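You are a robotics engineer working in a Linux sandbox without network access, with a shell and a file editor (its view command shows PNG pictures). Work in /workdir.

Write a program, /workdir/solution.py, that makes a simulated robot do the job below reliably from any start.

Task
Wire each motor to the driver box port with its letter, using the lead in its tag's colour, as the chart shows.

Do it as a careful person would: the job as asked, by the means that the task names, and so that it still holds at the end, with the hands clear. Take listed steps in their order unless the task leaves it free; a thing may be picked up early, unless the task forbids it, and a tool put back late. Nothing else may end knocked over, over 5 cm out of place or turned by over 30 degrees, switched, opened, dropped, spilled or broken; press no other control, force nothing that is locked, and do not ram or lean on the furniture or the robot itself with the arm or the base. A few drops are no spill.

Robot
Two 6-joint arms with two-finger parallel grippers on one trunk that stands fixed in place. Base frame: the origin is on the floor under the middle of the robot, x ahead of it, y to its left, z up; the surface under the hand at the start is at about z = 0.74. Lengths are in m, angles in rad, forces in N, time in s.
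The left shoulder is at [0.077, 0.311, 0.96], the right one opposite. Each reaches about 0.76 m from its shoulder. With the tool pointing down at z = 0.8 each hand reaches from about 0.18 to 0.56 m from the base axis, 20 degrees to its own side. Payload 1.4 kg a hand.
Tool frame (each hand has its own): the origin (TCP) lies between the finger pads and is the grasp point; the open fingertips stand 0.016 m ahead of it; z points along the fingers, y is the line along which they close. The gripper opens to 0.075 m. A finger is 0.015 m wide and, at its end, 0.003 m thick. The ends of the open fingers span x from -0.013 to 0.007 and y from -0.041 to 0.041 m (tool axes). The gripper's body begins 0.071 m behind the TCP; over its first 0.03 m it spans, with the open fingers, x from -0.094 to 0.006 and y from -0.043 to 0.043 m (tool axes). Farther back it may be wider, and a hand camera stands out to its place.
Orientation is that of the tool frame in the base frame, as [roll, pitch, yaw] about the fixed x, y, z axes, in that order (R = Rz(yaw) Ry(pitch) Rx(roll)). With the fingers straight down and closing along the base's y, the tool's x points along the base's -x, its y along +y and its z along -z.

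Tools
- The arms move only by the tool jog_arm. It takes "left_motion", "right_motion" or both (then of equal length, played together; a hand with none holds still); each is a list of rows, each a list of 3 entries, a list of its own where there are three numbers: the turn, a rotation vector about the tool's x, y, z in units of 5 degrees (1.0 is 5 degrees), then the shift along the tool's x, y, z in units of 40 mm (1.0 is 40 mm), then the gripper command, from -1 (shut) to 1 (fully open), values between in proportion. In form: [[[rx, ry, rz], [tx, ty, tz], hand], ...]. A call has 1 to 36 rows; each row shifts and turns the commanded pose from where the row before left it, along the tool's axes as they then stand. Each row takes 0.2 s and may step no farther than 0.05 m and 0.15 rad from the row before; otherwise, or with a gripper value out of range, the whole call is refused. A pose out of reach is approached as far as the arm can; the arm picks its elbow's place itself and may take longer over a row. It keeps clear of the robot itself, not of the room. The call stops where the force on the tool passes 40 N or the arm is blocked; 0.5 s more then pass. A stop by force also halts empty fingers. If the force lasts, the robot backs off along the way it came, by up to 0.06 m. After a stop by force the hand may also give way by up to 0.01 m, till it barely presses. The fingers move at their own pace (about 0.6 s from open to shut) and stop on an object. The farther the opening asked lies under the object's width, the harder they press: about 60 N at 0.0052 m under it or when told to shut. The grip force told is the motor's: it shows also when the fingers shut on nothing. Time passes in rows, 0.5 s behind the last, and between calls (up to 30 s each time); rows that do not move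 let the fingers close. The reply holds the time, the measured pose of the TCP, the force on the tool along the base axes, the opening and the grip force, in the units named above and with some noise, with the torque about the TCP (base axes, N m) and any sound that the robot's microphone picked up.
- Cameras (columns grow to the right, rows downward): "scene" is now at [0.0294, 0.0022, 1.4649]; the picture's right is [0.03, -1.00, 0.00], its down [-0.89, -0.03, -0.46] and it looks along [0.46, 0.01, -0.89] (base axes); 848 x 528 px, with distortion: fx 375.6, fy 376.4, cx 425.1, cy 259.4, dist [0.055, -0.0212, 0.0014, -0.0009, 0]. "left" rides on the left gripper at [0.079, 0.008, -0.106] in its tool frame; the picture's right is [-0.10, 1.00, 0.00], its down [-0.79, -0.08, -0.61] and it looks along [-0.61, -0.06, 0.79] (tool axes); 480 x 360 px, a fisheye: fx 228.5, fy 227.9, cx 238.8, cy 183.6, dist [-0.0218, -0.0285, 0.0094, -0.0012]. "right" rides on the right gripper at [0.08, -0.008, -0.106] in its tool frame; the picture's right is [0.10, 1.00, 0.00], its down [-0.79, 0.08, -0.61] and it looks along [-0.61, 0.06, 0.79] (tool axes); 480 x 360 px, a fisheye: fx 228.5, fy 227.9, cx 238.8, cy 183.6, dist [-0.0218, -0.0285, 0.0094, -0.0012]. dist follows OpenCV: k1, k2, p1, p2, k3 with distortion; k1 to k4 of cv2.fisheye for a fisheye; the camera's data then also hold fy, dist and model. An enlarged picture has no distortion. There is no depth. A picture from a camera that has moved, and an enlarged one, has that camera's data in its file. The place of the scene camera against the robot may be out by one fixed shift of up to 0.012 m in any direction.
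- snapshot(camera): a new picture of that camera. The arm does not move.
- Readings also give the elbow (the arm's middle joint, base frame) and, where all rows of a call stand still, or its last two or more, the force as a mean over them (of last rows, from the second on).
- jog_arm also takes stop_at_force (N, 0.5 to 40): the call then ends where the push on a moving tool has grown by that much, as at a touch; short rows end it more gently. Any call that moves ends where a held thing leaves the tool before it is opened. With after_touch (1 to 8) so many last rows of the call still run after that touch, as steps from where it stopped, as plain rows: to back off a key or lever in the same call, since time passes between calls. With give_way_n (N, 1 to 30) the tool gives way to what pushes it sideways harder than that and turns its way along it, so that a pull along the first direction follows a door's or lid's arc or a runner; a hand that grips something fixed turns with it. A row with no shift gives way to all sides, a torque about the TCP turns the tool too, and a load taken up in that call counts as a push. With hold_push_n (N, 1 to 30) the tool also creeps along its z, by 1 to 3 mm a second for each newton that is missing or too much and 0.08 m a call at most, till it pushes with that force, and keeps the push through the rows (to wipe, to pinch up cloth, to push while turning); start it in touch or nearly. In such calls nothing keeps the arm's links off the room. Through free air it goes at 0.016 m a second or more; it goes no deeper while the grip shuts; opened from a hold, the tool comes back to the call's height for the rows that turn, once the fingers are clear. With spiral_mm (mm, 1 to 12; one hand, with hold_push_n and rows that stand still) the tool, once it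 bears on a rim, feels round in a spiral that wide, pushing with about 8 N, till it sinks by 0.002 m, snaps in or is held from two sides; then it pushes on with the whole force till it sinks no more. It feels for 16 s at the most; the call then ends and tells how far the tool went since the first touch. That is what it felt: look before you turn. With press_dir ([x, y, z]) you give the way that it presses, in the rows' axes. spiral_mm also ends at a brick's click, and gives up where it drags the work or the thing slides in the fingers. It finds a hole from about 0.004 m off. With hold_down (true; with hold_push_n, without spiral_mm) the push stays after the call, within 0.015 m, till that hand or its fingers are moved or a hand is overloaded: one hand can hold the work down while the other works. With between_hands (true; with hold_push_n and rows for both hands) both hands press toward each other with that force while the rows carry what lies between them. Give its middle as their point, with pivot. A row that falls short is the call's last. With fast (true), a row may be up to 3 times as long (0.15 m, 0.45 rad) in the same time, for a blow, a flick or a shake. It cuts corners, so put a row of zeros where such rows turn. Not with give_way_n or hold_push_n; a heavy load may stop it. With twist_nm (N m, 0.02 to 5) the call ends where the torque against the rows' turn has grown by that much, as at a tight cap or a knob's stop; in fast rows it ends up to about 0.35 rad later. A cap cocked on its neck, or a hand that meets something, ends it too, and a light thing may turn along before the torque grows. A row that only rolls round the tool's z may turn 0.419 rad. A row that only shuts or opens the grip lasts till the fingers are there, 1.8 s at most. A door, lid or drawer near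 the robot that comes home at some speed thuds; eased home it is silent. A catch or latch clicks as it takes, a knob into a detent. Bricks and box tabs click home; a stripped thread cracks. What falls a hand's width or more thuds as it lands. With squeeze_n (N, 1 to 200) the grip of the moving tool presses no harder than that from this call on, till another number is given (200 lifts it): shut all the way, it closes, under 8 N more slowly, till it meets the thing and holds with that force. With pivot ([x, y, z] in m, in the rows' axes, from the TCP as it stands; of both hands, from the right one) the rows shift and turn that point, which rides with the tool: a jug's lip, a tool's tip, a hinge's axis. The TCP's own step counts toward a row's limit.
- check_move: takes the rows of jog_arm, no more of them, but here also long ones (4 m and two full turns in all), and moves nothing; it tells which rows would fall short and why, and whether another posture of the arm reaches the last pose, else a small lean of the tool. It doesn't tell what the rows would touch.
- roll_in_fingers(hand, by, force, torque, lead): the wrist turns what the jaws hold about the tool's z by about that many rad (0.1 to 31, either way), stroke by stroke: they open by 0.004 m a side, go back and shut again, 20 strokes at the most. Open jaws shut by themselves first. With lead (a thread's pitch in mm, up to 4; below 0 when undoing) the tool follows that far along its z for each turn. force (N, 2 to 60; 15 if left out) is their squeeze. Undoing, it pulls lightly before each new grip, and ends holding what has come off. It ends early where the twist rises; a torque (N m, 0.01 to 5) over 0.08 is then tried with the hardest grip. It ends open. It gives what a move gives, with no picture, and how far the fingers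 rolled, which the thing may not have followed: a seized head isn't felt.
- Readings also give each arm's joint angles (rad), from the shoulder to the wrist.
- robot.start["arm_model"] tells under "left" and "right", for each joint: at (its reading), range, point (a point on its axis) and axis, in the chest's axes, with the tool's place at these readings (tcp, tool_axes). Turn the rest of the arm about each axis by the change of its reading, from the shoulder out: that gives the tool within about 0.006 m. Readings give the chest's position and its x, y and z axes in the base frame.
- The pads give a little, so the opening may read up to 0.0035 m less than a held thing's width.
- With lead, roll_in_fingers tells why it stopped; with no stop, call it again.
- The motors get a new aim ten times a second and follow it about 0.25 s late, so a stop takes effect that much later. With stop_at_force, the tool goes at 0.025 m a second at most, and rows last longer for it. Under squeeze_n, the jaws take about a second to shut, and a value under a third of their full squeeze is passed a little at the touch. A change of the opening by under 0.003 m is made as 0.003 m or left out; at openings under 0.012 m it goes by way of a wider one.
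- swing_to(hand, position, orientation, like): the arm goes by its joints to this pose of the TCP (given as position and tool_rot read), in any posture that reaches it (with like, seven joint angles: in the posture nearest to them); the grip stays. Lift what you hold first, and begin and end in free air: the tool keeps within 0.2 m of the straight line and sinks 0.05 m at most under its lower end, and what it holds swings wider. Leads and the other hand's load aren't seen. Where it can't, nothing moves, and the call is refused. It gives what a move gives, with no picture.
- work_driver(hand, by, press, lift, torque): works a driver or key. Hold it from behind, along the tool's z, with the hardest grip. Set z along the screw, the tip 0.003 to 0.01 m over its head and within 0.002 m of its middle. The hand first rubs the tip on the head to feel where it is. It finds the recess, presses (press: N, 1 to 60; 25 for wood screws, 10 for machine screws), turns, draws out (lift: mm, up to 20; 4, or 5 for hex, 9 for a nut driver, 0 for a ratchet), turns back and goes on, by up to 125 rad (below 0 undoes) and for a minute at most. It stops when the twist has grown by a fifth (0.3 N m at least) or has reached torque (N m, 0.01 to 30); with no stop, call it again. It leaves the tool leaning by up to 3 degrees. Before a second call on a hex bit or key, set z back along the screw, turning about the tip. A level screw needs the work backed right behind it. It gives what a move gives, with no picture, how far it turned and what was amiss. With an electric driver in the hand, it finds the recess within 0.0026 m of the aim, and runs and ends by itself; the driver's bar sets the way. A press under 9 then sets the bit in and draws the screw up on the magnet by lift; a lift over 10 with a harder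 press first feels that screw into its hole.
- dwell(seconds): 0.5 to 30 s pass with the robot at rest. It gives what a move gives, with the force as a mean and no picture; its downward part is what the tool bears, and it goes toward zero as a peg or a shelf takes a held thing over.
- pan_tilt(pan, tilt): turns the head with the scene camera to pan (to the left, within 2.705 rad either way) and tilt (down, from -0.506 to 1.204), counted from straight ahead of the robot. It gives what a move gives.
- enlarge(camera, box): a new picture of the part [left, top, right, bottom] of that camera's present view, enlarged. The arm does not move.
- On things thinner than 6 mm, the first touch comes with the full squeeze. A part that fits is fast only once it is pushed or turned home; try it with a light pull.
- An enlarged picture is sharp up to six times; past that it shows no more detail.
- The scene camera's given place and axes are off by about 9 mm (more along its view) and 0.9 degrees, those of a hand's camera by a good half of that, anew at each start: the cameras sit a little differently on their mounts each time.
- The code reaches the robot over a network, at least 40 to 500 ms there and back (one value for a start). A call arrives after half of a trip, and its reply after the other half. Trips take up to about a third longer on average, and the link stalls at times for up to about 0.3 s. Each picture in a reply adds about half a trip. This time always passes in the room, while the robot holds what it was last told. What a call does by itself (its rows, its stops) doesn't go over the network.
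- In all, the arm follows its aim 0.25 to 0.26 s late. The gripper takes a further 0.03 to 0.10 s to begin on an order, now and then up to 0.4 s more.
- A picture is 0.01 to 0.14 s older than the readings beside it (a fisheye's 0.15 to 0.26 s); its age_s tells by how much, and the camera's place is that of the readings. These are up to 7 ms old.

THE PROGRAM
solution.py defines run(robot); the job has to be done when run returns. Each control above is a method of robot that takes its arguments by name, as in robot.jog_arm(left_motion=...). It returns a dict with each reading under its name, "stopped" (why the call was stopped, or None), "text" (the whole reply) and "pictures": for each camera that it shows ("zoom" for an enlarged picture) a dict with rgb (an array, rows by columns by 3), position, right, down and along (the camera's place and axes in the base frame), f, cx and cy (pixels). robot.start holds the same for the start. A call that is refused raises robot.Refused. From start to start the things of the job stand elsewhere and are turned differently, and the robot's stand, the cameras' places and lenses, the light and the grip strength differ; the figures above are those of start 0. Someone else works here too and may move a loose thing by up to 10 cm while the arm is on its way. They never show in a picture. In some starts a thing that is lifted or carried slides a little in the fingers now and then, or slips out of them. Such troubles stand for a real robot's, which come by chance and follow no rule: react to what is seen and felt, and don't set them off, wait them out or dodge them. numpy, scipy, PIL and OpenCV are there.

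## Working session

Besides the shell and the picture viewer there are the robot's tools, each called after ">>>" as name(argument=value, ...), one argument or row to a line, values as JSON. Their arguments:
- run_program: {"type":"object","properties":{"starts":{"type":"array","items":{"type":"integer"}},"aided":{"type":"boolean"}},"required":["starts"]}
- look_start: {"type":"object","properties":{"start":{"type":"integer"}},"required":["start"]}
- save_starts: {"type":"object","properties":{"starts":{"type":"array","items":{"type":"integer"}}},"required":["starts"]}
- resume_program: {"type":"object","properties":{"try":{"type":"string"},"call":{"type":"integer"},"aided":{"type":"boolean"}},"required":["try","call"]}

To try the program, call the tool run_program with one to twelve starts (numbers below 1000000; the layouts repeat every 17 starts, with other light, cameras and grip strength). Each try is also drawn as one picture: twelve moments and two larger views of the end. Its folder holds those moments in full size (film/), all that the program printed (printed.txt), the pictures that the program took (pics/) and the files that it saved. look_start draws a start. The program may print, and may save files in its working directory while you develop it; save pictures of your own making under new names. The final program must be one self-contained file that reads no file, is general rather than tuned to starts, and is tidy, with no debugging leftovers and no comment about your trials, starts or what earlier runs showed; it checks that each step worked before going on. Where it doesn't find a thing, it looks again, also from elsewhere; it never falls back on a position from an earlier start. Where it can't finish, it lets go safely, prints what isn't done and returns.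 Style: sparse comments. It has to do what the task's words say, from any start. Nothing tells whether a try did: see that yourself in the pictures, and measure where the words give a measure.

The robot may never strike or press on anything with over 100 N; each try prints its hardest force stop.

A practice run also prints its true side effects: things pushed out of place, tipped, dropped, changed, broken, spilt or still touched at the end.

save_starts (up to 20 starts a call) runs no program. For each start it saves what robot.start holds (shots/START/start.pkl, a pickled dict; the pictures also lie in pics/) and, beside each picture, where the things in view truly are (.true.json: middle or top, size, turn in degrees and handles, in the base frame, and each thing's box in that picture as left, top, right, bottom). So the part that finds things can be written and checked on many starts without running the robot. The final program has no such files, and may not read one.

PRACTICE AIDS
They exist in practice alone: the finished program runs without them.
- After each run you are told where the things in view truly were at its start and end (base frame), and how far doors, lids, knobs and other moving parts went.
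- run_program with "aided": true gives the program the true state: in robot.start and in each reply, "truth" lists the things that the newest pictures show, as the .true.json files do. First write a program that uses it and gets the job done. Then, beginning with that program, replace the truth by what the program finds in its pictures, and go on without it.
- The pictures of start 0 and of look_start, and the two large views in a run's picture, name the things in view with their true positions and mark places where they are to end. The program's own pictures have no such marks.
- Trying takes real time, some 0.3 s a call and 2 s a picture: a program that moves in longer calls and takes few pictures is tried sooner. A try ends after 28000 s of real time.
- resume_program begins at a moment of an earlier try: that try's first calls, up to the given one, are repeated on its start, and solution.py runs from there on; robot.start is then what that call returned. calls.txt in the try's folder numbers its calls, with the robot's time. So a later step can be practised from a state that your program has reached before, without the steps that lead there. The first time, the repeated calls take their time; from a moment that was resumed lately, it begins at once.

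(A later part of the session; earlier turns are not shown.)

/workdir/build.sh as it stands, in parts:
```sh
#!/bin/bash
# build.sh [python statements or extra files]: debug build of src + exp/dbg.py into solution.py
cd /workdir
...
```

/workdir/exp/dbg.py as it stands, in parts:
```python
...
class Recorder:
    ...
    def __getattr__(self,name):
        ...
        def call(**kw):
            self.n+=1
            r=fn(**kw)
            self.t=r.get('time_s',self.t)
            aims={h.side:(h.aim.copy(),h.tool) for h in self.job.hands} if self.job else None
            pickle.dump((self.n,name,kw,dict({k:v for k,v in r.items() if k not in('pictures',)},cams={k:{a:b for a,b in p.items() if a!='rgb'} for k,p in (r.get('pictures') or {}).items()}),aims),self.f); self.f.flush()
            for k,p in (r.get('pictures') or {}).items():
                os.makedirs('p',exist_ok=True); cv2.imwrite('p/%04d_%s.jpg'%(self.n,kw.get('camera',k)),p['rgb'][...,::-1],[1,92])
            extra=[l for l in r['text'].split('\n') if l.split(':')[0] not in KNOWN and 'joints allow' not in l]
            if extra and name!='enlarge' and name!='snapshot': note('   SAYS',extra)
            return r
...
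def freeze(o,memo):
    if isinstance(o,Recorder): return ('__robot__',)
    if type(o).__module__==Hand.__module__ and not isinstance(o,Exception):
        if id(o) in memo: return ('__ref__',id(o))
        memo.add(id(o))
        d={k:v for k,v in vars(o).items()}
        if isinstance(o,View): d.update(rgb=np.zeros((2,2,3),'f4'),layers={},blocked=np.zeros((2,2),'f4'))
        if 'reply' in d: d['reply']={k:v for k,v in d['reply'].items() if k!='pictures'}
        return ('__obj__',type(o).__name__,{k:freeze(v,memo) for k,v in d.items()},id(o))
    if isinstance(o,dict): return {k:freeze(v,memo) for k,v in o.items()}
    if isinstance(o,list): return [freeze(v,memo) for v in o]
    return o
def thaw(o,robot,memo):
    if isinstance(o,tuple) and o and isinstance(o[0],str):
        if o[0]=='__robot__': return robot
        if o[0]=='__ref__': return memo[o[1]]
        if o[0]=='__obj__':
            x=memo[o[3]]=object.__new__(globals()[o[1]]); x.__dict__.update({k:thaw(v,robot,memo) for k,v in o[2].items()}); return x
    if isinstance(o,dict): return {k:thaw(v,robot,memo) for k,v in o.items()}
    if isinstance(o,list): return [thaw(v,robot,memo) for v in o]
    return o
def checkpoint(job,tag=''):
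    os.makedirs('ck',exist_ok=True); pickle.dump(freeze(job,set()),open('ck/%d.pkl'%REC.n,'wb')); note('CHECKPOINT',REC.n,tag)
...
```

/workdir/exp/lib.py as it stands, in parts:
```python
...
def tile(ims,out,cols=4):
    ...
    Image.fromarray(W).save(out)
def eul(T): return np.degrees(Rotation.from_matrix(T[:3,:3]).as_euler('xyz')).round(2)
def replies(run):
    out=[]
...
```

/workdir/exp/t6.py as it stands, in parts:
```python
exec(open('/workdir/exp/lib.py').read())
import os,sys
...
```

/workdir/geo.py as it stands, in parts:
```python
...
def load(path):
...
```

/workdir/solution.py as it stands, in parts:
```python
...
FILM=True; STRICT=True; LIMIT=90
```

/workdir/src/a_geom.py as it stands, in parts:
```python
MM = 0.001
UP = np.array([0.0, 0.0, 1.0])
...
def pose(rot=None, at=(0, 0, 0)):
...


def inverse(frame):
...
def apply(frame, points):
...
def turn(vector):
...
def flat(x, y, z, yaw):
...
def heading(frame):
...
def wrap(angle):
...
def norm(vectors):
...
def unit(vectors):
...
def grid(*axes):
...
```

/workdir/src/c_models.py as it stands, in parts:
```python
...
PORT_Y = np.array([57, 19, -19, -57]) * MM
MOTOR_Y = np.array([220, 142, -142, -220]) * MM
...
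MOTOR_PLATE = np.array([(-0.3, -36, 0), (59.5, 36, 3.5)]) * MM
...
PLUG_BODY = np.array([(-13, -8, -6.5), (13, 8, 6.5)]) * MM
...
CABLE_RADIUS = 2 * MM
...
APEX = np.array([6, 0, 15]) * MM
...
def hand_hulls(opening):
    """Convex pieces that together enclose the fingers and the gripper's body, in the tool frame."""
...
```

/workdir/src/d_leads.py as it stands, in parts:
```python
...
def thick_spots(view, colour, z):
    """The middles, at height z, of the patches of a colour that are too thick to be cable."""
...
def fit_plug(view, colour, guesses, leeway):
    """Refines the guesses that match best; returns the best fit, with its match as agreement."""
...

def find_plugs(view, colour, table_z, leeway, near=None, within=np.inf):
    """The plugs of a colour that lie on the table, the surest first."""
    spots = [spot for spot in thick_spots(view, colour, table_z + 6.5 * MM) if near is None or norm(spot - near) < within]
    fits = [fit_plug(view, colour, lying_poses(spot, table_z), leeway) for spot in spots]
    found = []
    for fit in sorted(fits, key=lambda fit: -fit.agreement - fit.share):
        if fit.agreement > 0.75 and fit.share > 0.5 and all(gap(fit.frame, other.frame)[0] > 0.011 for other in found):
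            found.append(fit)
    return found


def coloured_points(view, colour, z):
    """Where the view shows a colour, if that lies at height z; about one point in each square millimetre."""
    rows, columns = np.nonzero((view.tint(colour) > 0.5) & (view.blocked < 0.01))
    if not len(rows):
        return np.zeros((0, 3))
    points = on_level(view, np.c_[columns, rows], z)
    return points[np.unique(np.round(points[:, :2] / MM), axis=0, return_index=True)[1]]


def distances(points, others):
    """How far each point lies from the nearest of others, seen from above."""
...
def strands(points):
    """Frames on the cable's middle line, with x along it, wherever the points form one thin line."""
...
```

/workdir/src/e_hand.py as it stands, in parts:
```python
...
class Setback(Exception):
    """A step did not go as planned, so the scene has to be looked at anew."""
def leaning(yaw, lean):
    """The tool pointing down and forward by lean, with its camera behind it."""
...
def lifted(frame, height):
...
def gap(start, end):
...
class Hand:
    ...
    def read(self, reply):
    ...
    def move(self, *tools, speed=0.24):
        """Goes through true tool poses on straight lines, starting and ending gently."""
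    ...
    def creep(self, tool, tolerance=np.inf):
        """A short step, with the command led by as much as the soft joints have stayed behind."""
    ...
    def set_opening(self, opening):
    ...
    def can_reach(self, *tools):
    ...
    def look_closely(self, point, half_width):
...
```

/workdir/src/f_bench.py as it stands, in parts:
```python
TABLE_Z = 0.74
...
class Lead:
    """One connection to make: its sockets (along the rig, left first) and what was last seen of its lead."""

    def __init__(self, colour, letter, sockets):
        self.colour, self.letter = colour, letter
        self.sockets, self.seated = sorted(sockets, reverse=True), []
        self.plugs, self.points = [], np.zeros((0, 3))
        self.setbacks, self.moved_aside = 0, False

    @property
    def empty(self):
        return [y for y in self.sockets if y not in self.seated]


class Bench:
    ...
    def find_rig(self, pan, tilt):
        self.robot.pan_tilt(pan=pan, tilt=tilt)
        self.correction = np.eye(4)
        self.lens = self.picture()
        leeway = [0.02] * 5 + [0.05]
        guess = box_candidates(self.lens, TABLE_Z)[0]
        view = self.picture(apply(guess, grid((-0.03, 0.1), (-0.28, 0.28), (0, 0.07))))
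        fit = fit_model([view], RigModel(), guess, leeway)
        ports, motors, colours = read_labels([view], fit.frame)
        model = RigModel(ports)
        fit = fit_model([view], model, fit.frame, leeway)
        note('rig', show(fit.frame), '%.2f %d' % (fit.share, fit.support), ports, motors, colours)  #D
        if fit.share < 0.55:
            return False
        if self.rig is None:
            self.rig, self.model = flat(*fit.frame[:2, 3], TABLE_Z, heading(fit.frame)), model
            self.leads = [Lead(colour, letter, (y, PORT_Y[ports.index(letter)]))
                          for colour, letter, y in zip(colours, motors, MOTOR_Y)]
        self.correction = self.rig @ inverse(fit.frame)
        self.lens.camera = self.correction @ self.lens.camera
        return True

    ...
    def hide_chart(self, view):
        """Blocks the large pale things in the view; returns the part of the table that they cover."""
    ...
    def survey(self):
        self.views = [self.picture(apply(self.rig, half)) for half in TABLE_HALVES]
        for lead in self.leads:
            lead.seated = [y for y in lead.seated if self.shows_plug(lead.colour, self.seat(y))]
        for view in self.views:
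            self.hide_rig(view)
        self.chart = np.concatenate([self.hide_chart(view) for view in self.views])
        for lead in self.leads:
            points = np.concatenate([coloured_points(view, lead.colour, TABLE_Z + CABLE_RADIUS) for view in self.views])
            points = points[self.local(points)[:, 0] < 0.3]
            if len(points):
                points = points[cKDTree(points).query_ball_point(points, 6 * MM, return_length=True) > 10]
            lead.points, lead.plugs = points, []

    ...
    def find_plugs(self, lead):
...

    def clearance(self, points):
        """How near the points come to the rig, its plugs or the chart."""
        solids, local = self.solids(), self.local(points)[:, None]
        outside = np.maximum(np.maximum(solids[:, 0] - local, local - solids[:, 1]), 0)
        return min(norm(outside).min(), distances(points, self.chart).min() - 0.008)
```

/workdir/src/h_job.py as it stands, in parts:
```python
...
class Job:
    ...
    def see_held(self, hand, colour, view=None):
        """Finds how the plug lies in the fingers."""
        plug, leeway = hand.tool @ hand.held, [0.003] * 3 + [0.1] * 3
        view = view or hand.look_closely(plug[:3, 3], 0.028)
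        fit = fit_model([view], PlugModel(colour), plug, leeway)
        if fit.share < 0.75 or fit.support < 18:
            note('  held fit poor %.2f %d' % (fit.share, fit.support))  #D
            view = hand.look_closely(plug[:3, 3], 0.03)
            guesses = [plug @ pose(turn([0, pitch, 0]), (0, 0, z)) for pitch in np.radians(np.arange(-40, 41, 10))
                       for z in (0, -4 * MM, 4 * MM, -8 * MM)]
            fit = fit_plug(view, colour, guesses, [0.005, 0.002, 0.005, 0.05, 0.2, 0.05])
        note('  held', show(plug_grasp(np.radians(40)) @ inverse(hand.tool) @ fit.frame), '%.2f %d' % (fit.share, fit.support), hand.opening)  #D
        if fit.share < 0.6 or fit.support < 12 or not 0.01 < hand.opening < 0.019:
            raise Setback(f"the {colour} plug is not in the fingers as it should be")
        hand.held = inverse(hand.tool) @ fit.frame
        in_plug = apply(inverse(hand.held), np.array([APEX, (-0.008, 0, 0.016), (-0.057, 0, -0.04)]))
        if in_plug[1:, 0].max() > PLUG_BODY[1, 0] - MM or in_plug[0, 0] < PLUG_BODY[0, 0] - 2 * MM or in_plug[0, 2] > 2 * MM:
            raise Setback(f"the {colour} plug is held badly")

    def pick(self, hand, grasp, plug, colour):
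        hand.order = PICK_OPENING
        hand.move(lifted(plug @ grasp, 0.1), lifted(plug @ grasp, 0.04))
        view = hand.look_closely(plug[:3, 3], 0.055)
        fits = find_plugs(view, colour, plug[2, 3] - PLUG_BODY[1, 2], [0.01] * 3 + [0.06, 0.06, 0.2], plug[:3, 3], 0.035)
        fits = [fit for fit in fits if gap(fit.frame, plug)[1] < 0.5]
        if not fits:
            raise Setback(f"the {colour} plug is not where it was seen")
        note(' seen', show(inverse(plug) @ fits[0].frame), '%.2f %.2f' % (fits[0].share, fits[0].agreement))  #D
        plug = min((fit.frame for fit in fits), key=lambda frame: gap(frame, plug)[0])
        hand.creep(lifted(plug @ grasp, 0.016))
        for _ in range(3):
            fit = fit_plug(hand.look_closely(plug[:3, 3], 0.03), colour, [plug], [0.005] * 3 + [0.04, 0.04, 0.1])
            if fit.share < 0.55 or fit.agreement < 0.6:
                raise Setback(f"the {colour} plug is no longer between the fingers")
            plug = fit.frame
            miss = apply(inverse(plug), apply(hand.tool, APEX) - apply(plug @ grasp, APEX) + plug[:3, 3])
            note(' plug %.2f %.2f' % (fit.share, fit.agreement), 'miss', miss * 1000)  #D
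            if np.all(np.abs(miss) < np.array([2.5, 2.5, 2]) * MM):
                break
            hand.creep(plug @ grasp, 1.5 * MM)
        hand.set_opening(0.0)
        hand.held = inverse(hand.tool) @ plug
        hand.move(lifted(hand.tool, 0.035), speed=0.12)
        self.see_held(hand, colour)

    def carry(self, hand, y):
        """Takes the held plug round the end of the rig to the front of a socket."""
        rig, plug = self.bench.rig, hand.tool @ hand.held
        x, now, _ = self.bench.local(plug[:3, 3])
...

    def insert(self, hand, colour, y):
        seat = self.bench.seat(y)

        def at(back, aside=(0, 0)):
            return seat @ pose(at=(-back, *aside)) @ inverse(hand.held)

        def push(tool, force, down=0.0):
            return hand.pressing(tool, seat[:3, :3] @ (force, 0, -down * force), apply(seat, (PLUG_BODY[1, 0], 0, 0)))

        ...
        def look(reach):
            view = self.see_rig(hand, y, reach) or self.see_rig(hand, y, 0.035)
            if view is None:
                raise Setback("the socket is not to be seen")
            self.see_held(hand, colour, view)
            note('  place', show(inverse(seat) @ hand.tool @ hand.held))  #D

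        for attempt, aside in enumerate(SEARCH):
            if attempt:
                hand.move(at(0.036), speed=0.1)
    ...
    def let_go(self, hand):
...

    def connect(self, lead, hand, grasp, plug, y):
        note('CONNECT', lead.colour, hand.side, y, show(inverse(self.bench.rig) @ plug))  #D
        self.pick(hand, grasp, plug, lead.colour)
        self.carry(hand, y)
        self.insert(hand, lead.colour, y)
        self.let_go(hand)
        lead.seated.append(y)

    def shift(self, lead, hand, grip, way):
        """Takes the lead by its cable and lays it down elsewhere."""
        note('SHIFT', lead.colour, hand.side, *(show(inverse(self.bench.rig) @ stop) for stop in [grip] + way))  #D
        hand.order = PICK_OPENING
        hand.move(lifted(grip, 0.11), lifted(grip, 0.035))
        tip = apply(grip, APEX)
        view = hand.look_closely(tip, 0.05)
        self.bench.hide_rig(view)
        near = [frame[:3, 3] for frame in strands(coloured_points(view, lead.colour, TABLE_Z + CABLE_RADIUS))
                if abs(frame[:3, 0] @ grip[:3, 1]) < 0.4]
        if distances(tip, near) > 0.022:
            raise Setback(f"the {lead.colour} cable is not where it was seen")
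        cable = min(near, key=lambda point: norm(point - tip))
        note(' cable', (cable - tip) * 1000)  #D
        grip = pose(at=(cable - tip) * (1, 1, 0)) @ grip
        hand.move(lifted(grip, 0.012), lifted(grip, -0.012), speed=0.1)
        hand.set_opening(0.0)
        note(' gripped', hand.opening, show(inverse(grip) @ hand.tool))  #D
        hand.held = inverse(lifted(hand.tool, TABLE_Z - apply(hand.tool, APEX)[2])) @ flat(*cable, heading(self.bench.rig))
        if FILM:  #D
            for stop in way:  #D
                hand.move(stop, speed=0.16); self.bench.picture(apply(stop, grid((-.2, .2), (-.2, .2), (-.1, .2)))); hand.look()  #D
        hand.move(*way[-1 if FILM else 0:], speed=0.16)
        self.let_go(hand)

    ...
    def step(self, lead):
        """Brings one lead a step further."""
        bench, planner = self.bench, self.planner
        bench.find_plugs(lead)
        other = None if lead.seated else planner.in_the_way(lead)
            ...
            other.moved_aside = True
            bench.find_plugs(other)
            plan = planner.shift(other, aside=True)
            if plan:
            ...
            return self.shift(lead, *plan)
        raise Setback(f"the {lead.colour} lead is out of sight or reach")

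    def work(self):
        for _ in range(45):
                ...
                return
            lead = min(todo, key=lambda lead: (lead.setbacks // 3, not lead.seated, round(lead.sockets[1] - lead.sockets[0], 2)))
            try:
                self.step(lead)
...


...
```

View /workdir/tmp/a.png

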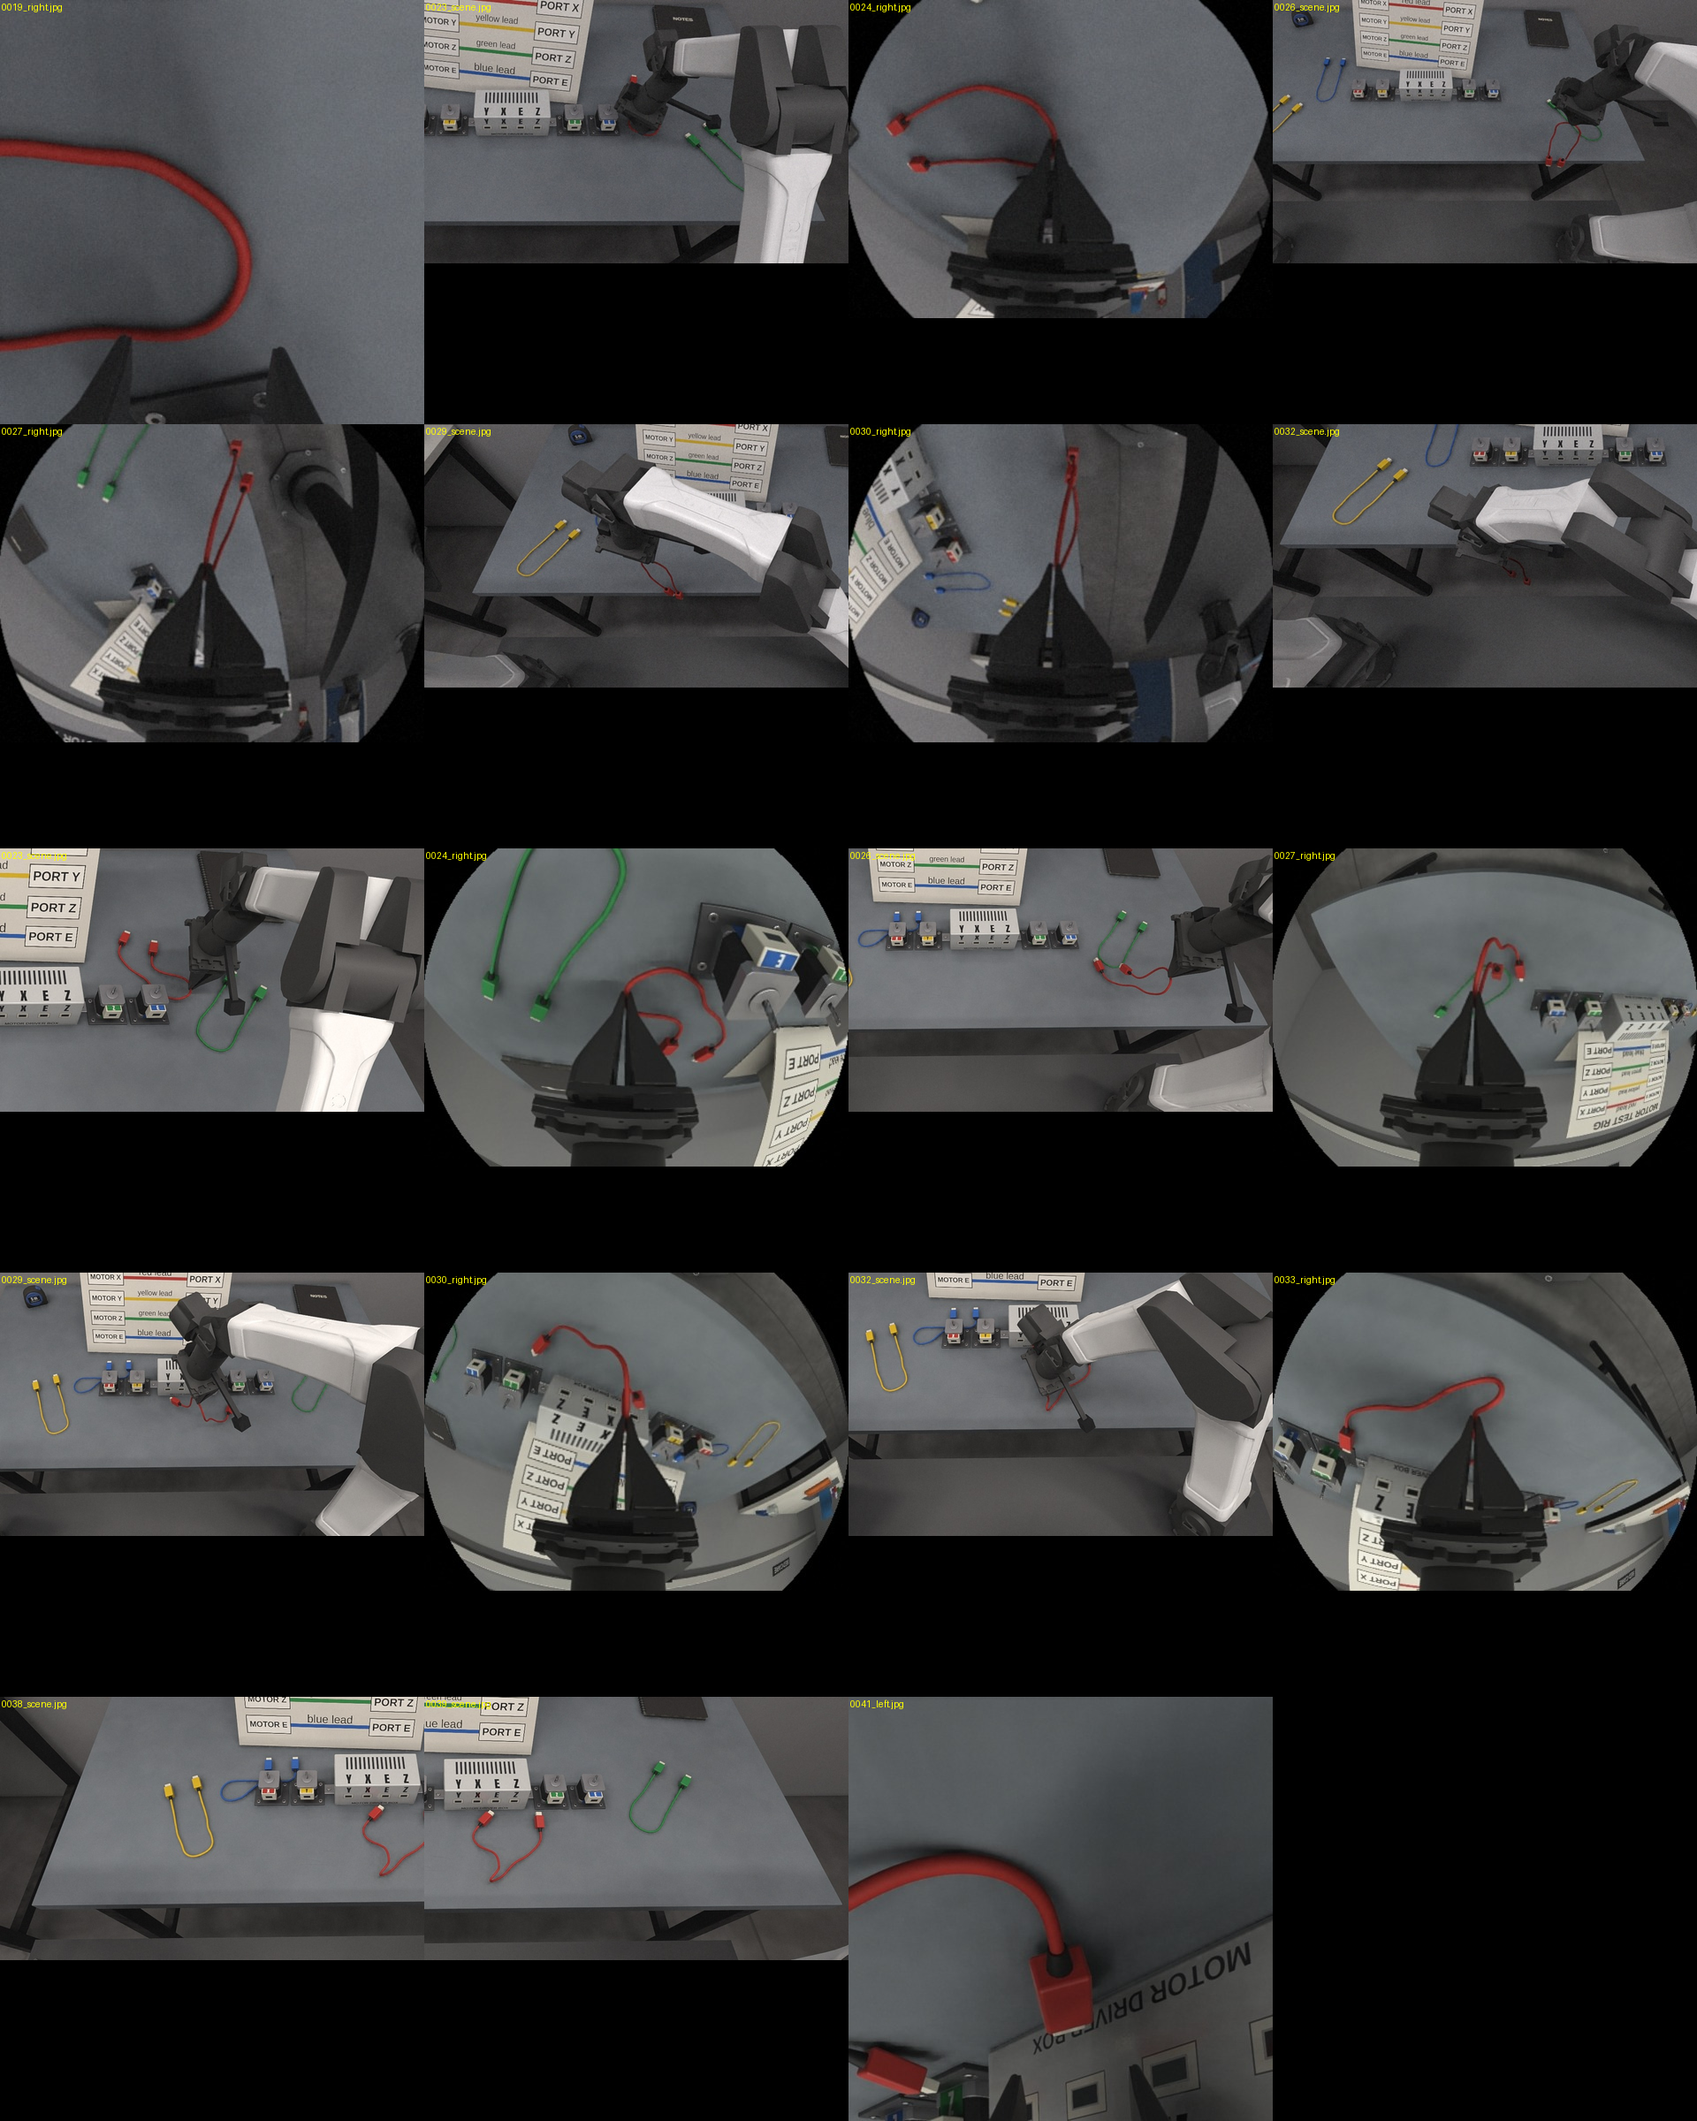

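```bash
cd /workdir
cat > src/g_plan.py <<'E'
PICK_OPENING = 0.032
RIG_END = MOTOR_Y[0] + MOTOR_PLATE[1, 1]
LANE = -0.08  # plugs travel along the rig this far in front of it
TABLE_ROOM = np.array([(-0.21, -0.6), (0.15, 0.6)])


def plug_grasp(lean):
    """The tool's pose in the plug's frame: the fingers hold the rear of the body and leave the nose free."""
    return pose(leaning(0, np.radians(lean)), (-8.5 * MM, 0, -5 * MM)) @ pose(at=-APEX)


def cable_grasp(lean):
    return pose(leaning(0, np.radians(lean)), (-2 * MM, 0, -CABLE_RADIUS)) @ pose(at=-APEX)


def hand_points(opening):
    """Points all over the fingers, the gripper's body and the camera, in the tool frame."""
    camera = np.r_[grid((0.079, 0.103), (-0.02, 0.02), (-0.138, -0.114)), [(0.009, 0, -0.075)]]
    pairs = np.array([pair for hull in hand_hulls(opening) + [camera] for pair in itertools.combinations(hull, 2)])
    points = np.concatenate([pairs[:, 0] + share * (pairs[:, 1] - pairs[:, 0]) for share in np.linspace(0, 1, 5)])
    return points[np.unique(np.round(points / (5 * MM)), axis=0, return_index=True)[1]]


OPEN_HAND = hand_points(PICK_OPENING)


def middle_of(plugs):
    nose = np.sum([plug[:3, 0] for plug in plugs], 0)
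    return flat(*np.mean([plug[:3, 3] for plug in plugs], 0), np.arctan2(nose[1], nose[0]))


def trailer(hitch, rear, stops):
    """The moves of a stiff thing that slides on its rear while its hitch is led through the stops."""
    length, first = norm((hitch - rear)[:2]), np.arctan2(*(hitch - rear)[1::-1])
    moves, now = [], hitch
    for stop in stops:
        count = int(np.ceil(norm(stop - now) / 0.03))
        for now in np.linspace(now, stop, count + 1)[1:]:
            rear = now - length * unit((now - rear) * (1, 1, 0))
            moves.append(flat(*now, wrap(np.arctan2(*(now - rear)[1::-1]) - first)) @ pose(at=-hitch))
    return moves


class Planner:
    """Chooses hands, grasps and ways from what the bench last showed."""

    def __init__(self, bench, hands):
        self.bench, self.hands = bench, hands

    def pairs(self, lead, plugs):
        """Each empty socket with its plug: left goes to left, so that the cable neither loops nor twists."""
        across = middle_of(plugs)[:3, 1]
        return dict(zip(lead.empty, sorted(plugs, key=lambda plug: -across @ plug[:3, 3])))

    def grasps(self, plug, leans, side):
        """The hands and grasps that can take a plug up, the hand on that side first."""
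        for hand, lean in itertools.product(sorted(self.hands, key=lambda hand: -hand.sign * side), leans):
            tool = plug @ plug_grasp(lean)
            if hand.can_reach(tool, lifted(tool, 0.05)) and self.bench.clearance(apply(tool, OPEN_HAND)) > 4 * MM:
                yield hand, plug_grasp(lean)

    def to_lane(self, lead, plugs, plug):
        """The way for a plug from beside the rig to the lane in front of it."""
        rig, local = self.bench.rig, self.bench.local(np.array([other[:3, 3] for other in plugs]))
        x, y, _ = self.bench.local(plug[:3, 3])
        way = [lifted(plug, 0.03)]
        if x > -0.05 and abs(y) > RIG_END - 0.02:
            outward = np.sign(y) * max(0.0, RIG_END + 0.03 - np.abs(local[:, 1]).min())
            back = max(min(LANE + 0.02 - x, -0.035 - local[:, 0].max()), -0.1 - x)
            way += [pose(at=rig[:3, :3] @ (share * back, outward, 0.035)) @ plug for share in (0.3, 1)]
        return way

    def plug_in(self, lead, plugs, y):
        """Takes a plug to its socket: (hand, grasp, plug, way)."""
        bench, pairs = self.bench, self.pairs(lead, plugs)
        plug, seat = pairs.pop(y), bench.seat(y)
        if any((bench.local(other[:3, 3])[1] - y) * np.sign(socket - y) < 0.025 for socket, other in pairs.items()):
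            return None
        way = self.to_lane(lead, plugs, plug)
        away = bench.local(way[-1][:3, 3])[1] - y
        if abs(away) > 0.06:
            way.append(bench.rig @ pose(at=(LANE, y + 0.02 * np.sign(away), 0.055)))
        way.append(seat @ pose(at=(-0.045, 0, 0.003)))
        for hand, grasp in self.grasps(plug, (40, 45, 35), seat[1, 3] + 0.3 * plug[1, 3]):
            if hand.can_reach(seat @ pose(at=(0.015, 0, 0)) @ grasp, *(stop @ grasp for stop in way[1:])):
                return hand, grasp, plug, way
        return None

    def lay_down(self, lead, plugs, y):
        """Takes the plug that lies nearer to the socket's side to a free place: (hand, grasp, plug, way)."""
        bench, pairs = self.bench, self.pairs(lead, plugs)
        now = np.mean([bench.local(plug[:3, 3])[1] for plug in plugs])
        side = np.sign(y - now)
        socket = max(pairs, key=lambda socket: side * socket)
        plug, wanted = pairs[socket], y if socket == y else y + 0.06 * side
        first = self.to_lane(lead, plugs, plug)
        start = bench.local(first[-1][:3, 3])[1]
        spots = grid((LANE, LANE - 0.025), wanted + np.arange(-0.2, 0.061, 0.02) * side, np.radians([45, 25, 0]) * side)
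        places = [bench.rig @ flat(x, y, PLUG_BODY[1, 2] + 1.5 * MM, yaw) for x, y, yaw in spots]
        room = distances([apply(place, grid((-0.025, 0, 0.02), [0], [0])) for place in places], bench.others(lead)).min(1)
        swing = np.radians(45) * np.clip(abs(wanted - start) / 0.25, 0, 1) * (len(plugs) > 1)
        costs = (np.abs(spots[:, 1] - wanted) + 0.06 * np.abs(np.abs(spots[:, 2]) - swing) + 0.5 * (LANE - spots[:, 0])
                 + 5 * np.maximum(0.03 - room, 0))
        grasps = list(self.grasps(plug, (40, 45, 35, 25), now))
        for index, (hand, grasp) in itertools.product(np.argsort(costs)[:25], grasps):
            way, place = list(first), places[index]
            if abs(spots[index, 1] - start) > 0.2:
                way.append(bench.rig @ flat(LANE, start + 0.17 * side, 0.05, spots[index, 2]))
            way += [lifted(place, 0.04), place]
            if gap(place, plug)[0] > 0.03 and hand.can_reach(*(stop @ grasp for stop in way[:0:-1])):
                return hand, grasp, plug, way
        return None

    def by_plug(self, lead, plugs, points):
        """The next move with a plug in the hand, as (socket or None, plan); None if there is none."""
        if len(plugs) != len(lead.empty):
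            return None
        local = self.bench.local(np.r_[points, [plug[:3, 3] for plug in plugs]])
        if np.mean((local[:, 0] > 0.02) & (np.abs(local[:, 1]) < RIG_END - 0.01)) > 0.02:
            return None
        y = lead.port if lead.port in lead.empty else lead.motor
        for socket, way_to in ((y, self.plug_in), (None, self.lay_down)):
            plan = way_to(lead, plugs, y)
            if plan:
                return socket, plan
        return None

    def in_the_way(self, lead):
        """Another loose lead that touches this one."""
        for other in self.bench.leads:
            if other is not lead and not other.seated and np.sum(distances(other.points, lead.points) < 3 * MM) > 8:
                return other
        return None

    def grips(self, lead):
        """Hands and tool poses on the cable, best first: at its bend, or behind its last loose plug."""
        bench, found = self.bench, []
        ends = [plug[:3, 3] for plug in lead.plugs] or lead.points[[np.argmax(bench.local(lead.points)[:, 0])]]
        frames = strands(lead.points)
        spots = np.array([frame[:3, 3] for frame in frames]).reshape(-1, 3)
        spans, room = distances(spots, ends), distances(spots, bench.others(lead))
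        wanted = 0.055 if lead.seated else np.max(spans, initial=0, where=spans < 0.2)
        for frame, span, free in zip(frames, spans, room):
            for yaw, lean in itertools.product((0, np.pi), (15, 25, 35)):
                askew = abs(wrap(heading(frame) + yaw - heading(bench.rig)))
                if span > 0.035 and abs(span - wanted) < 0.08 and askew < 1.8:
                    cost = abs(span - wanted) + 4 * max(0.0, 0.028 - free) + 0.001 * lean + 0.02 * askew
                    found.append((cost, frame @ flat(0, 0, 0, yaw) @ cable_grasp(lean)))
        for (_, tool), hand in itertools.product(sorted(found, key=lambda item: item[0]), self.hands):
            if (hand.sign * tool[1, 3] > -0.15 and bench.clearance(apply(tool, OPEN_HAND)) > 0.01
                    and hand.can_reach(tool, lifted(tool, 0.06))):
                yield hand, tool

    def tracks(self, lead, hitch, rear, aside):
        """Ways to tow the lead, as lists of moves, best first."""
        bench, found = self.bench, []
        rot, others = bench.rig[:3, :3], cKDTree(bench.others(lead)[:, :2])
        ends = np.array([plug[:3, 3] for plug in lead.plugs] or [rear])
        loose = lead.points[distances(lead.points, ends) < norm(hitch - rear) + 0.03][::25]
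        outward = rot[:, 1] * np.sign(bench.local(hitch)[1])
        for out, length, angle in grid((0, 0.06, 0.12), (0.05, 0.1, 0.15, 0.2, 0.26), np.radians(np.arange(0, 360, 20))):
            direction = rot @ (np.cos(angle), np.sin(angle), 0)
            stops = [hitch + out * outward, hitch + out * outward + length * direction]
            goal = bench.local(stops[-1])[:2]
            tethered = any(norm(goal - (-0.04, y)) > 0.24 for y in lead.seated)
            if tethered or np.any((goal < TABLE_ROOM[0]) | (goal > TABLE_ROOM[1])) or direction @ unit(hitch - rear) < -0.3:
                continue
            moves = trailer(hitch, rear, stops)
            scrape = min(0.02, bench.distance_to_rig(np.concatenate([apply(move, ends) for move in moves[1:]])))
            after = bench.local(apply(moves[-1], ends))
            room = others.query(apply(moves[-1], loose)[:, :2])[0].min(initial=1)
            cost = out + length + 8 * (0.02 - scrape) + (12 if aside else 5) * max(0.0, (0.05 if aside else 0.025) - room)
            if aside:
                cost += 3 * max(0.0, RIG_END + 0.15 - np.abs(after[:, 1]).min())
            cost += 4 * max(0.0, -0.15 - after[:, 0].min()) + 2 * max(0.0, after[:, 0].max() - 0.08)
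            found.append((cost, moves))
        return [moves for _, moves in sorted(found, key=lambda item: item[0])[:25]]

    def by_cable(self, lead, aside=False):
        """Tows the lead, with its plugs on their noses, to where they can be taken up: (hand, grip, way)."""
        fallback = None
        if len(lead.points) < 100:
            return None
        for hand, grip in itertools.islice(self.grips(lead), 0, 16, 5):
            hitch = apply(grip, APEX)
            rear = middle_of(lead.plugs)[:3, 3] if lead.plugs else lead.points[np.argmax(distances(lead.points, [hitch]))]
            tilt = pose(at=rear) @ pose(turn(0.25 * np.cross(unit(hitch - rear), UP))) @ pose(at=-rear)
            for moves in self.tracks(lead, hitch, rear, aside):
                raised = lifted(tilt @ grip, 0.005)
                way = [raised] + [move @ raised for move in moves] + [lifted(moves[-1] @ grip, 0.003)]
                if not hand.can_reach(*way[::-2]) or min(self.bench.clearance(apply(tool, OPEN_HAND)) for tool in way) < 0.006:
                    continue
                plugs = [moves[-1] @ plug for plug in lead.plugs]
                if len(plugs) != len(lead.empty) or self.by_plug(lead, plugs, apply(moves[-1], lead.points)):
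                    return hand, grip, way
                fallback = fallback or (hand, grip, way)
        return fallback
E
python3 - <<'E'
s=open('src/f_bench.py').read()
s=s.replace('''    def __init__(self, colour, letter, sockets):
        self.colour, self.letter = colour, letter
        self.sockets, self.seated = sorted(sockets, reverse=True), []
''','''    def __init__(self, colour, letter, motor, port):
        self.colour, self.letter, self.motor, self.port = colour, letter, motor, port
        self.seated = []
''').replace('''"""One connection to make: its sockets (along the rig, left first) and what was last seen of its lead."""''','''"""One connection to make: its two sockets, by their y on the rig, and what was last seen of its lead."""''')
s=s.replace("return [y for y in self.sockets if y not in self.seated]","return [y for y in sorted((self.motor, self.port), reverse=True) if y not in self.seated]")
s=s.replace("Lead(colour, letter, (y, PORT_Y[ports.index(letter)]))","Lead(colour, letter, y, PORT_Y[ports.index(letter)])")
a=s.index("    def clearance(")
s=s[:a]+'''    def distance_to_rig(self, points):
        solids, local = self.solids(), self.local(points)[:, None]
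        return norm(np.maximum(np.maximum(solids[:, 0] - local, local - solids[:, 1]), 0)).min()

    def clearance(self, points):
        """How near the points come to the rig, its plugs or the chart."""
        return min(self.distance_to_rig(points), self.chart.query(points[:, :2])[0].min() - 0.008)
'''
s=s.replace("self.chart = np.concatenate([self.hide_chart(view) for view in self.views])","self.chart = cKDTree(np.concatenate([self.hide_chart(view) for view in self.views])[:, :2])")
open('src/f_bench.py','w').write(s)

s=open('src/h_job.py').read()
s=s.replace("plug_grasp(np.radians(40))","plug_grasp(40)")
a=s.index("    def pick("); b=s.index("    def insert(")
s=s[:a]+'''    def pick(self, hand, grasp, plug, colour):
        def tool_on(plug):
            pitch = np.clip(-np.arcsin(plug[2, 0]), -0.06, 0.35)
            return flat(*plug[:3, 3], heading(plug)) @ pose(turn([0, pitch, 0])) @ grasp

        hand.order = PICK_OPENING
        hand.move(lifted(plug @ grasp, 0.1), lifted(plug @ grasp, 0.04))
        fit = plug_near(hand.look_closely(plug[:3, 3], 0.055), colour, plug)
        if fit is None:
            raise Setback(f"the {colour} plug is not where it was seen")
        note(' seen', show(inverse(plug) @ fit.frame), '%.2f %.2f' % (fit.share, fit.agreement))  #D
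        hand.creep(lifted(tool_on(fit.frame), 0.016))
        for _ in range(4):
            plug = fit.frame
            fit = fit_plug(hand.look_closely(plug[:3, 3], 0.03), colour, [plug], [0.005] * 3 + [0.08, 0.08, 0.1])
            if fit.share < 0.55 or fit.agreement < 0.6:
                raise Setback(f"the {colour} plug is no longer between the fingers")
            tool = tool_on(fit.frame)
            miss = fit.frame[:3, :3].T @ (apply(hand.tool, APEX) - apply(tool, APEX))
            note(' plug %.2f %.2f' % (fit.share, fit.agreement), eul(fit.frame), 'miss', miss * 1000)  #D
            if np.all(np.abs(miss) < np.array([2.5, 3, 2]) * MM):
                break
            hand.creep(tool, 2 * MM)
        hand.set_opening(0.0)
        hand.held = inverse(hand.tool) @ fit.frame
        hand.move(lifted(hand.tool, 0.025), speed=0.12)
        self.see_held(hand, colour)

'''+s[b:]
s=s.replace('''        in_plug = apply(inverse(hand.held), np.array([APEX, (-0.008, 0, 0.016), (-0.057, 0, -0.04)]))
        if in_plug[1:, 0].max() > PLUG_BODY[1, 0] - MM or in_plug[0, 0] < PLUG_BODY[0, 0] - 2 * MM or in_plug[0, 2] > 2 * MM:
            raise Setback(f"the {colour} plug is held badly")
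''','')
s=s.replace('''            self.see_held(hand, colour, view)
''','''            self.see_held(hand, colour, view)
            apex, *front = apply(inverse(hand.held), np.array([APEX, (-0.008, 0, 0.016), (-0.036, 0, -0.017)]))
            if max(front[0][0], front[1][0]) > PLUG_BODY[1, 0] - 2 * MM or apex[0] < PLUG_BODY[0, 0] - 2 * MM or apex[2] > 2 * MM:
                raise Setback(f"the {colour} plug is held badly")
''')
a=s.index("    def connect("); b=s.index("        hand.order = PICK_OPENING\n        hand.move(lifted(grip, 0.11)")
s=s[:a]+'''    def carry(self, lead, socket, hand, grasp, plug, way):
        """Takes a plug along the way and into the socket; with no socket, lays it down."""
        note('CARRY', lead.colour, hand.side, socket, *(show(inverse(self.bench.rig) @ stop) for stop in [plug] + way))  #D
        self.pick(hand, grasp, plug, lead.colour)
        hand.move(*(stop @ inverse(hand.held) for stop in way[1:]), speed=0.16)
        if socket is not None:
            self.insert(hand, lead.colour, socket)
            lead.seated.append(socket)
        self.let_go(hand)

    def tow(self, lead, hand, grip, way):
        """Takes the lead by its cable and pulls it along the way."""
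        note('TOW', lead.colour, hand.side, *(show(inverse(self.bench.rig) @ stop) for stop in [grip] + way[::3] + way[-1:]))  #D
'''+s[b:]
a=s.index("        if FILM:  #D"); b=s.index("        self.let_go(hand)\n\n    def put_down")
s=s[:a]+"        hand.move(*way, speed=0.14)\n"+s[b:]
s=s.replace("hand.held = inverse(lifted(hand.tool, TABLE_Z - apply(hand.tool, APEX)[2])) @ flat(*cable, heading(self.bench.rig))","hand.held = pose(at=APEX)")
a=s.index("            plan = planner.shift(other, aside=True)"); b=s.index("        raise Setback(f\"the {lead.colour} lead is out of sight")
s=s[:a]+'''            plan = planner.by_cable(other, aside=True)
            if plan:
                return self.tow(other, *plan)
        plan = planner.by_plug(lead, lead.plugs, lead.points)
        if plan:
            return self.carry(lead, plan[0], *plan[1])
        plan = planner.by_cable(lead)
        if plan:
            return self.tow(lead, *plan)
'''+s[b:]
s=s.replace('''            lead = min(todo, key=lambda lead: (lead.setbacks // 3, not lead.seated, round(lead.sockets[1] - lead.sockets[0], 2)))
''','''            lead = min(todo, key=self.urgency)
''')
s=s.replace('''    def work(self):''','''    def urgency(self, lead):
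        """Leads that have to change sides go first, and take up the room before their motors only when all have."""
        if lead.changes_side is None and len(lead.points):
            lead.changes_side = np.median(self.bench.local(lead.points)[:, 1]) * lead.motor < 0
        stage = bool(lead.seated) if lead.changes_side else 3 - bool(lead.seated)
        return lead.setbacks // 3, stage

    def work(self):''')
open('src/h_job.py','w').write(s)
s=open('src/f_bench.py').read()
s=s.replace("self.setbacks, self.moved_aside = 0, False","self.setbacks, self.moved_aside, self.changes_side = 0, False, None")
open('src/f_bench.py','w').write(s)
s=open('src/d_leads.py').read()
s=s.replace('''def coloured_points(''','''def plug_near(view, colour, expected):
    """The plug that lies about as expected, though it may be propped up by its cable; or None."""
    z = expected[2, 3]
    spots = [spot for spot in thick_spots(view, colour, z) if norm(spot - expected[:3, 3]) < 0.035]
    tilts = [pose(Rotation.from_euler("xyz", angles, degrees=True).as_matrix())
             for angles in grid((-25, 0, 25), (-12, 0, 12, 24), (-12, 0, 12))]
    for spot in sorted(spots, key=lambda spot: norm(spot - expected[:3, 3]))[:3]:
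        level = flat(*spot, heading(expected))
        fits = [fit_plug(view, colour, [level], [0.01] * 3 + [0.08, 0.08, 0.2])]
        if fits[0].share < 0.85 or fits[0].agreement < 0.88:
            fits.append(fit_plug(view, colour, [level @ tilt for tilt in tilts], [0.01] * 3 + [0.2] * 3))
        fit = max(fits, key=lambda fit: fit.share + fit.agreement)
        if fit.share > 0.55 and fit.agreement > 0.7:
            return fit
    return None


def coloured_points(''')
s=s.replace('''def find_plugs(view, colour, table_z, leeway, near=None, within=np.inf):''','''def find_plugs(view, colour, table_z, leeway):''')
s=s.replace('''    spots = [spot for spot in thick_spots(view, colour, table_z + 6.5 * MM) if near is None or norm(spot - near) < within]
''','''    spots = thick_spots(view, colour, table_z + PLUG_BODY[1, 2])
''')
open('src/d_leads.py','w').write(s)
s=open('exp/dbg.py').read()
s+='''def eul(T): return np.degrees(Rotation.from_matrix(T[:3,:3]).as_euler('xyz'))
'''
s=s.replace("    if isinstance(o,Recorder): return","    if isinstance(o,cKDTree): return o\n    if isinstance(o,Recorder): return")
open('exp/dbg.py','w').write(s)
E
cat > exp/offline.py <<'E'
# offline helpers: load a checkpointed job with its survey pictures
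exec(open('/workdir/exp/lib.py').read())
def note(*a): print(*a)
def show(T): return '%s %s'%((T[:3,3]*1000).round(0),eul(T).round(0))
src=open('/workdir/exp/dbg.py').read()
exec(src[src.index('def thaw'):src.index('def checkpoint')])
def picture(run,n,R=None):
    R=R or replies(run); x=[x for x in R if x[0]==n][0]
    (k,p),=x[3]['cams'].items(); p=dict(p); p['rgb']=cv2.imread(glob.glob(f'/workdir/runs/{run}/p/{n:04d}_*')[0])[...,::-1]; return p
class Replay:
    def __init__(self,run,n): self.run,self.n,self.R=run,n,replies(run)
    def enlarge(self,camera,box): self.n+=1; return {'pictures':{'zoom':picture(self.run,self.n,self.R)}}
    def snapshot(self,camera): self.n+=1; return {'pictures':{camera:picture(self.run,self.n,self.R)}}
def job_at(run,n):
    J=thaw(pickle.load(open(f'/workdir/runs/{run}/ck/{n}.pkl','rb')),Replay(run,n-2),{}); return J
RGB={'red':(220,0,0),'yellow':(200,170,0),'green':(0,160,0),'blue':(0,60,230)}
def draw(J,ways=(),size=1.5):
    b=J.bench; im=np.full((int(620/size),int(1320/size),3),255,'u1')
    def P(p): x,y,_=b.local(p); return (int((0.66-y)*1000/size),int((0.32-x)*1000/size))
    for p in b.chart.data: cv2.circle(im,P(np.r_[p,0.74]),1,(200,200,200))
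    for s in b.solids(): cv2.rectangle(im,P(apply(b.rig,s[0])),P(apply(b.rig,s[1])),(0,0,0))
    cv2.line(im,P(apply(b.rig,(-.22,-1,0))),P(apply(b.rig,(-.22,1,0))),(150,150,150))
    for l in b.leads:
        for p in l.points: cv2.circle(im,P(p),0,RGB[l.colour])
        for T in l.plugs: cv2.arrowedLine(im,P(apply(T,(-.02,0,0))),P(apply(T,(.03,0,0))),(0,0,0))
    for way in ways:
        cv2.polylines(im,[np.array([P(T[:3,3]) for T in way])],False,(255,0,255))
        for T in way: cv2.line(im,P(T[:3,3]),P(apply(T,(-.02,0,0))),(0,180,180))
    return im
E
cat > exp/t7.py <<'E'
exec(open('/workdir/exp/offline.py').read())
ims=[]
for run in ('017_start7','017_start10'):
    J=job_at(run,17); b=J.bench
    b.leads=[Lead(l.colour,l.letter,*sorted(l.sockets,key=lambda y:-abs(y))) for l in b.leads]
    t=time.time(); b.survey(); print('survey',time.time()-t); ways=[]
    for l in b.leads:
        t=time.time(); b.find_plugs(l); t1=time.time()
        p=J.planner.by_plug(l,l.plugs,l.points)
        if p: print(l.colour,'plug',p[0],p[1][0].side,eul(p[1][1]),[show(inverse(b.rig)@w) for w in p[1][3]]); ways.append(p[1][3])
        else:
            p=J.planner.by_cable(l); print(l.colour,'cable',p and (p[0].side,[show(inverse(b.rig)@w) for w in p[2]]))
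            if p: ways.append(p[2])
        print('times',t1-t,time.time()-t1)
    ims.append(draw(J,ways))
tile(ims,'/workdir/tmp/a.png',2)
E
python3 exp/t7.py
```

```text
survey 0.5282111167907715
plug red [ 152. -372.    6.] [ -2.   1. -12.] 0.58 0.95
plug red [ 165. -314.    6.] [ -3.  -0. -13.] 0.60 0.95
red plug None right [180.  40. 180.] ['[ 165. -314.   37.] [  0.   0. -13.]', '[  98. -314.   42.] [  0.   0. -13.]', '[ -60. -314.   42.] [  0.   0. -13.]', '[ -80. -144.   50.] [ 0.  0. 45.]', '[-80.  79.  48.] [ 0.  0. 45.]', '[-80.  79.   8.] [ 0.  0. 45.]']
times 0.8284788131713867 0.0486607551574707
plug yellow [-32. 424.   6.] [  0.  -2. -35.] 0.96 0.95
plug yellow [  1. 475.   6.] [ -0.  -3. -37.] 0.98 0.94
yellow plug 0.057 left [180.  40. 180.] ['[-32. 424.  37.] [  0.   0. -35.]', '[-43. 424.  42.] [  0.   0. -35.]', '[-68. 424.  42.] [  0.   0. -35.]', '[-80.  77.  55.] [0. 0. 0.]', '[-58.  57.  38.] [0. 0. 0.]']
times 1.7375693321228027 0.010060548782348633
plug green [ -17. -422.    6.] [-0. -0. 31.] 0.76 0.87
plug green [  14. -474.    6.] [-0. -1. 33.] 0.65 0.85
green plug -0.057 right [180.  40. 180.] ['[ -17. -422.   37.] [ 0.  0. 31.]', '[ -32. -422.   42.] [ 0.  0. 31.]', '[ -66. -422.   42.] [ 0.  0. 31.]', '[-80. -77.  55.] [0. 0. 0.]', '[-58. -57.  38.] [0. 0. 0.]']
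times 0.40477514266967773 0.008939743041992188
plug blue [169. 369.   6.] [ 0. -1. -2.] 0.75 0.92
plug blue [166. 309.   6.] [ 1. -0. -3.] 0.70 0.91
blue cable ('left', ['[ 17. 366.  60.] [ 170.    5. -147.]', '[ -8. 366.  60.] [ 170.    5. -146.]', '[-33. 366.  60.] [ 170.    5. -145.]', '[-58. 366.  60.] [ 170.    5. -144.]', '[-83. 367.  60.] [ 170.    5. -143.]', '[-90. 367.  19.] [-180.   15. -141.]'])
times 0.451080322265625 0.18121767044067383
survey 0.30631279945373535
plug red [ 202. -205.    6.] [  1.  -0. -30.] 0.77 0.94
plug red [ 173. -258.    6.] [ -1.  -0. -30.] 0.88 0.94
red cable ('right', ['[  75. -302.   55.] [-171.    4.  176.]', '[  52. -321.   55.] [-171.    4.  177.]', '[  29. -340.   55.] [-171.    4.  178.]', '[   6. -359.   55.] [-171.    4.  179.]', '[ -17. -378.   55.] [-171.    4. -180.]', '[ -40. -398.   55.] [-171.    4. -179.]', '[ -46. -402.   19.] [180.  15. 179.]'])
times 0.6490700244903564 0.2497105598449707
plug yellow [ 32. 441.   6.] [ 2.  0. 21.] 0.70 0.98
plug yellow [ 53. 385.   6.] [ 2.  0. 22.] 0.88 0.98
yellow plug 0.057 left [180.  40. 180.] ['[ 53. 385.  36.] [ 0.  0. 22.]', '[ 19. 385.  41.] [ 0.  0. 22.]', '[-60. 385.  41.] [ 0.  0. 22.]', '[-80.  77.  55.] [0. 0. 0.]', '[-58.  57.  38.] [0. 0. 0.]']
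times 1.893850564956665 0.010281801223754883
plug green [  62. -441.    6.] [ -2.   1. -39.] 0.57 0.89
plug green [ 100. -394.    7.] [  0.  -0. -40.] 0.65 0.88
green plug -0.057 right [180.  40. 180.] ['[ 100. -394.   36.] [  0.   0. -40.]', '[  52. -394.   41.] [  0.   0. -40.]', '[ -60. -394.   41.] [  0.   0. -40.]', '[-80. -77.  55.] [0. 0. 0.]', '[-58. -57.  38.] [0. 0. 0.]']
times 0.49486351013183594 0.009367942810058594
plug blue [102. 172.   6.] [-0. -0.  3.] 0.92 0.94
plug blue [100. 233.   5.] [87.  7. -1.] 0.72 0.94
blue cable ('left', ['[ 37. 324.  56.] [167.   8. 178.]', '[ 15. 316.  56.] [ 167.    8. -172.]', '[ -8. 309.  56.] [ 167.    8. -163.]', '[-13. 313.  19.] [-180.   15. -161.]'])
times 0.4199373722076416 1.5671982765197754
```

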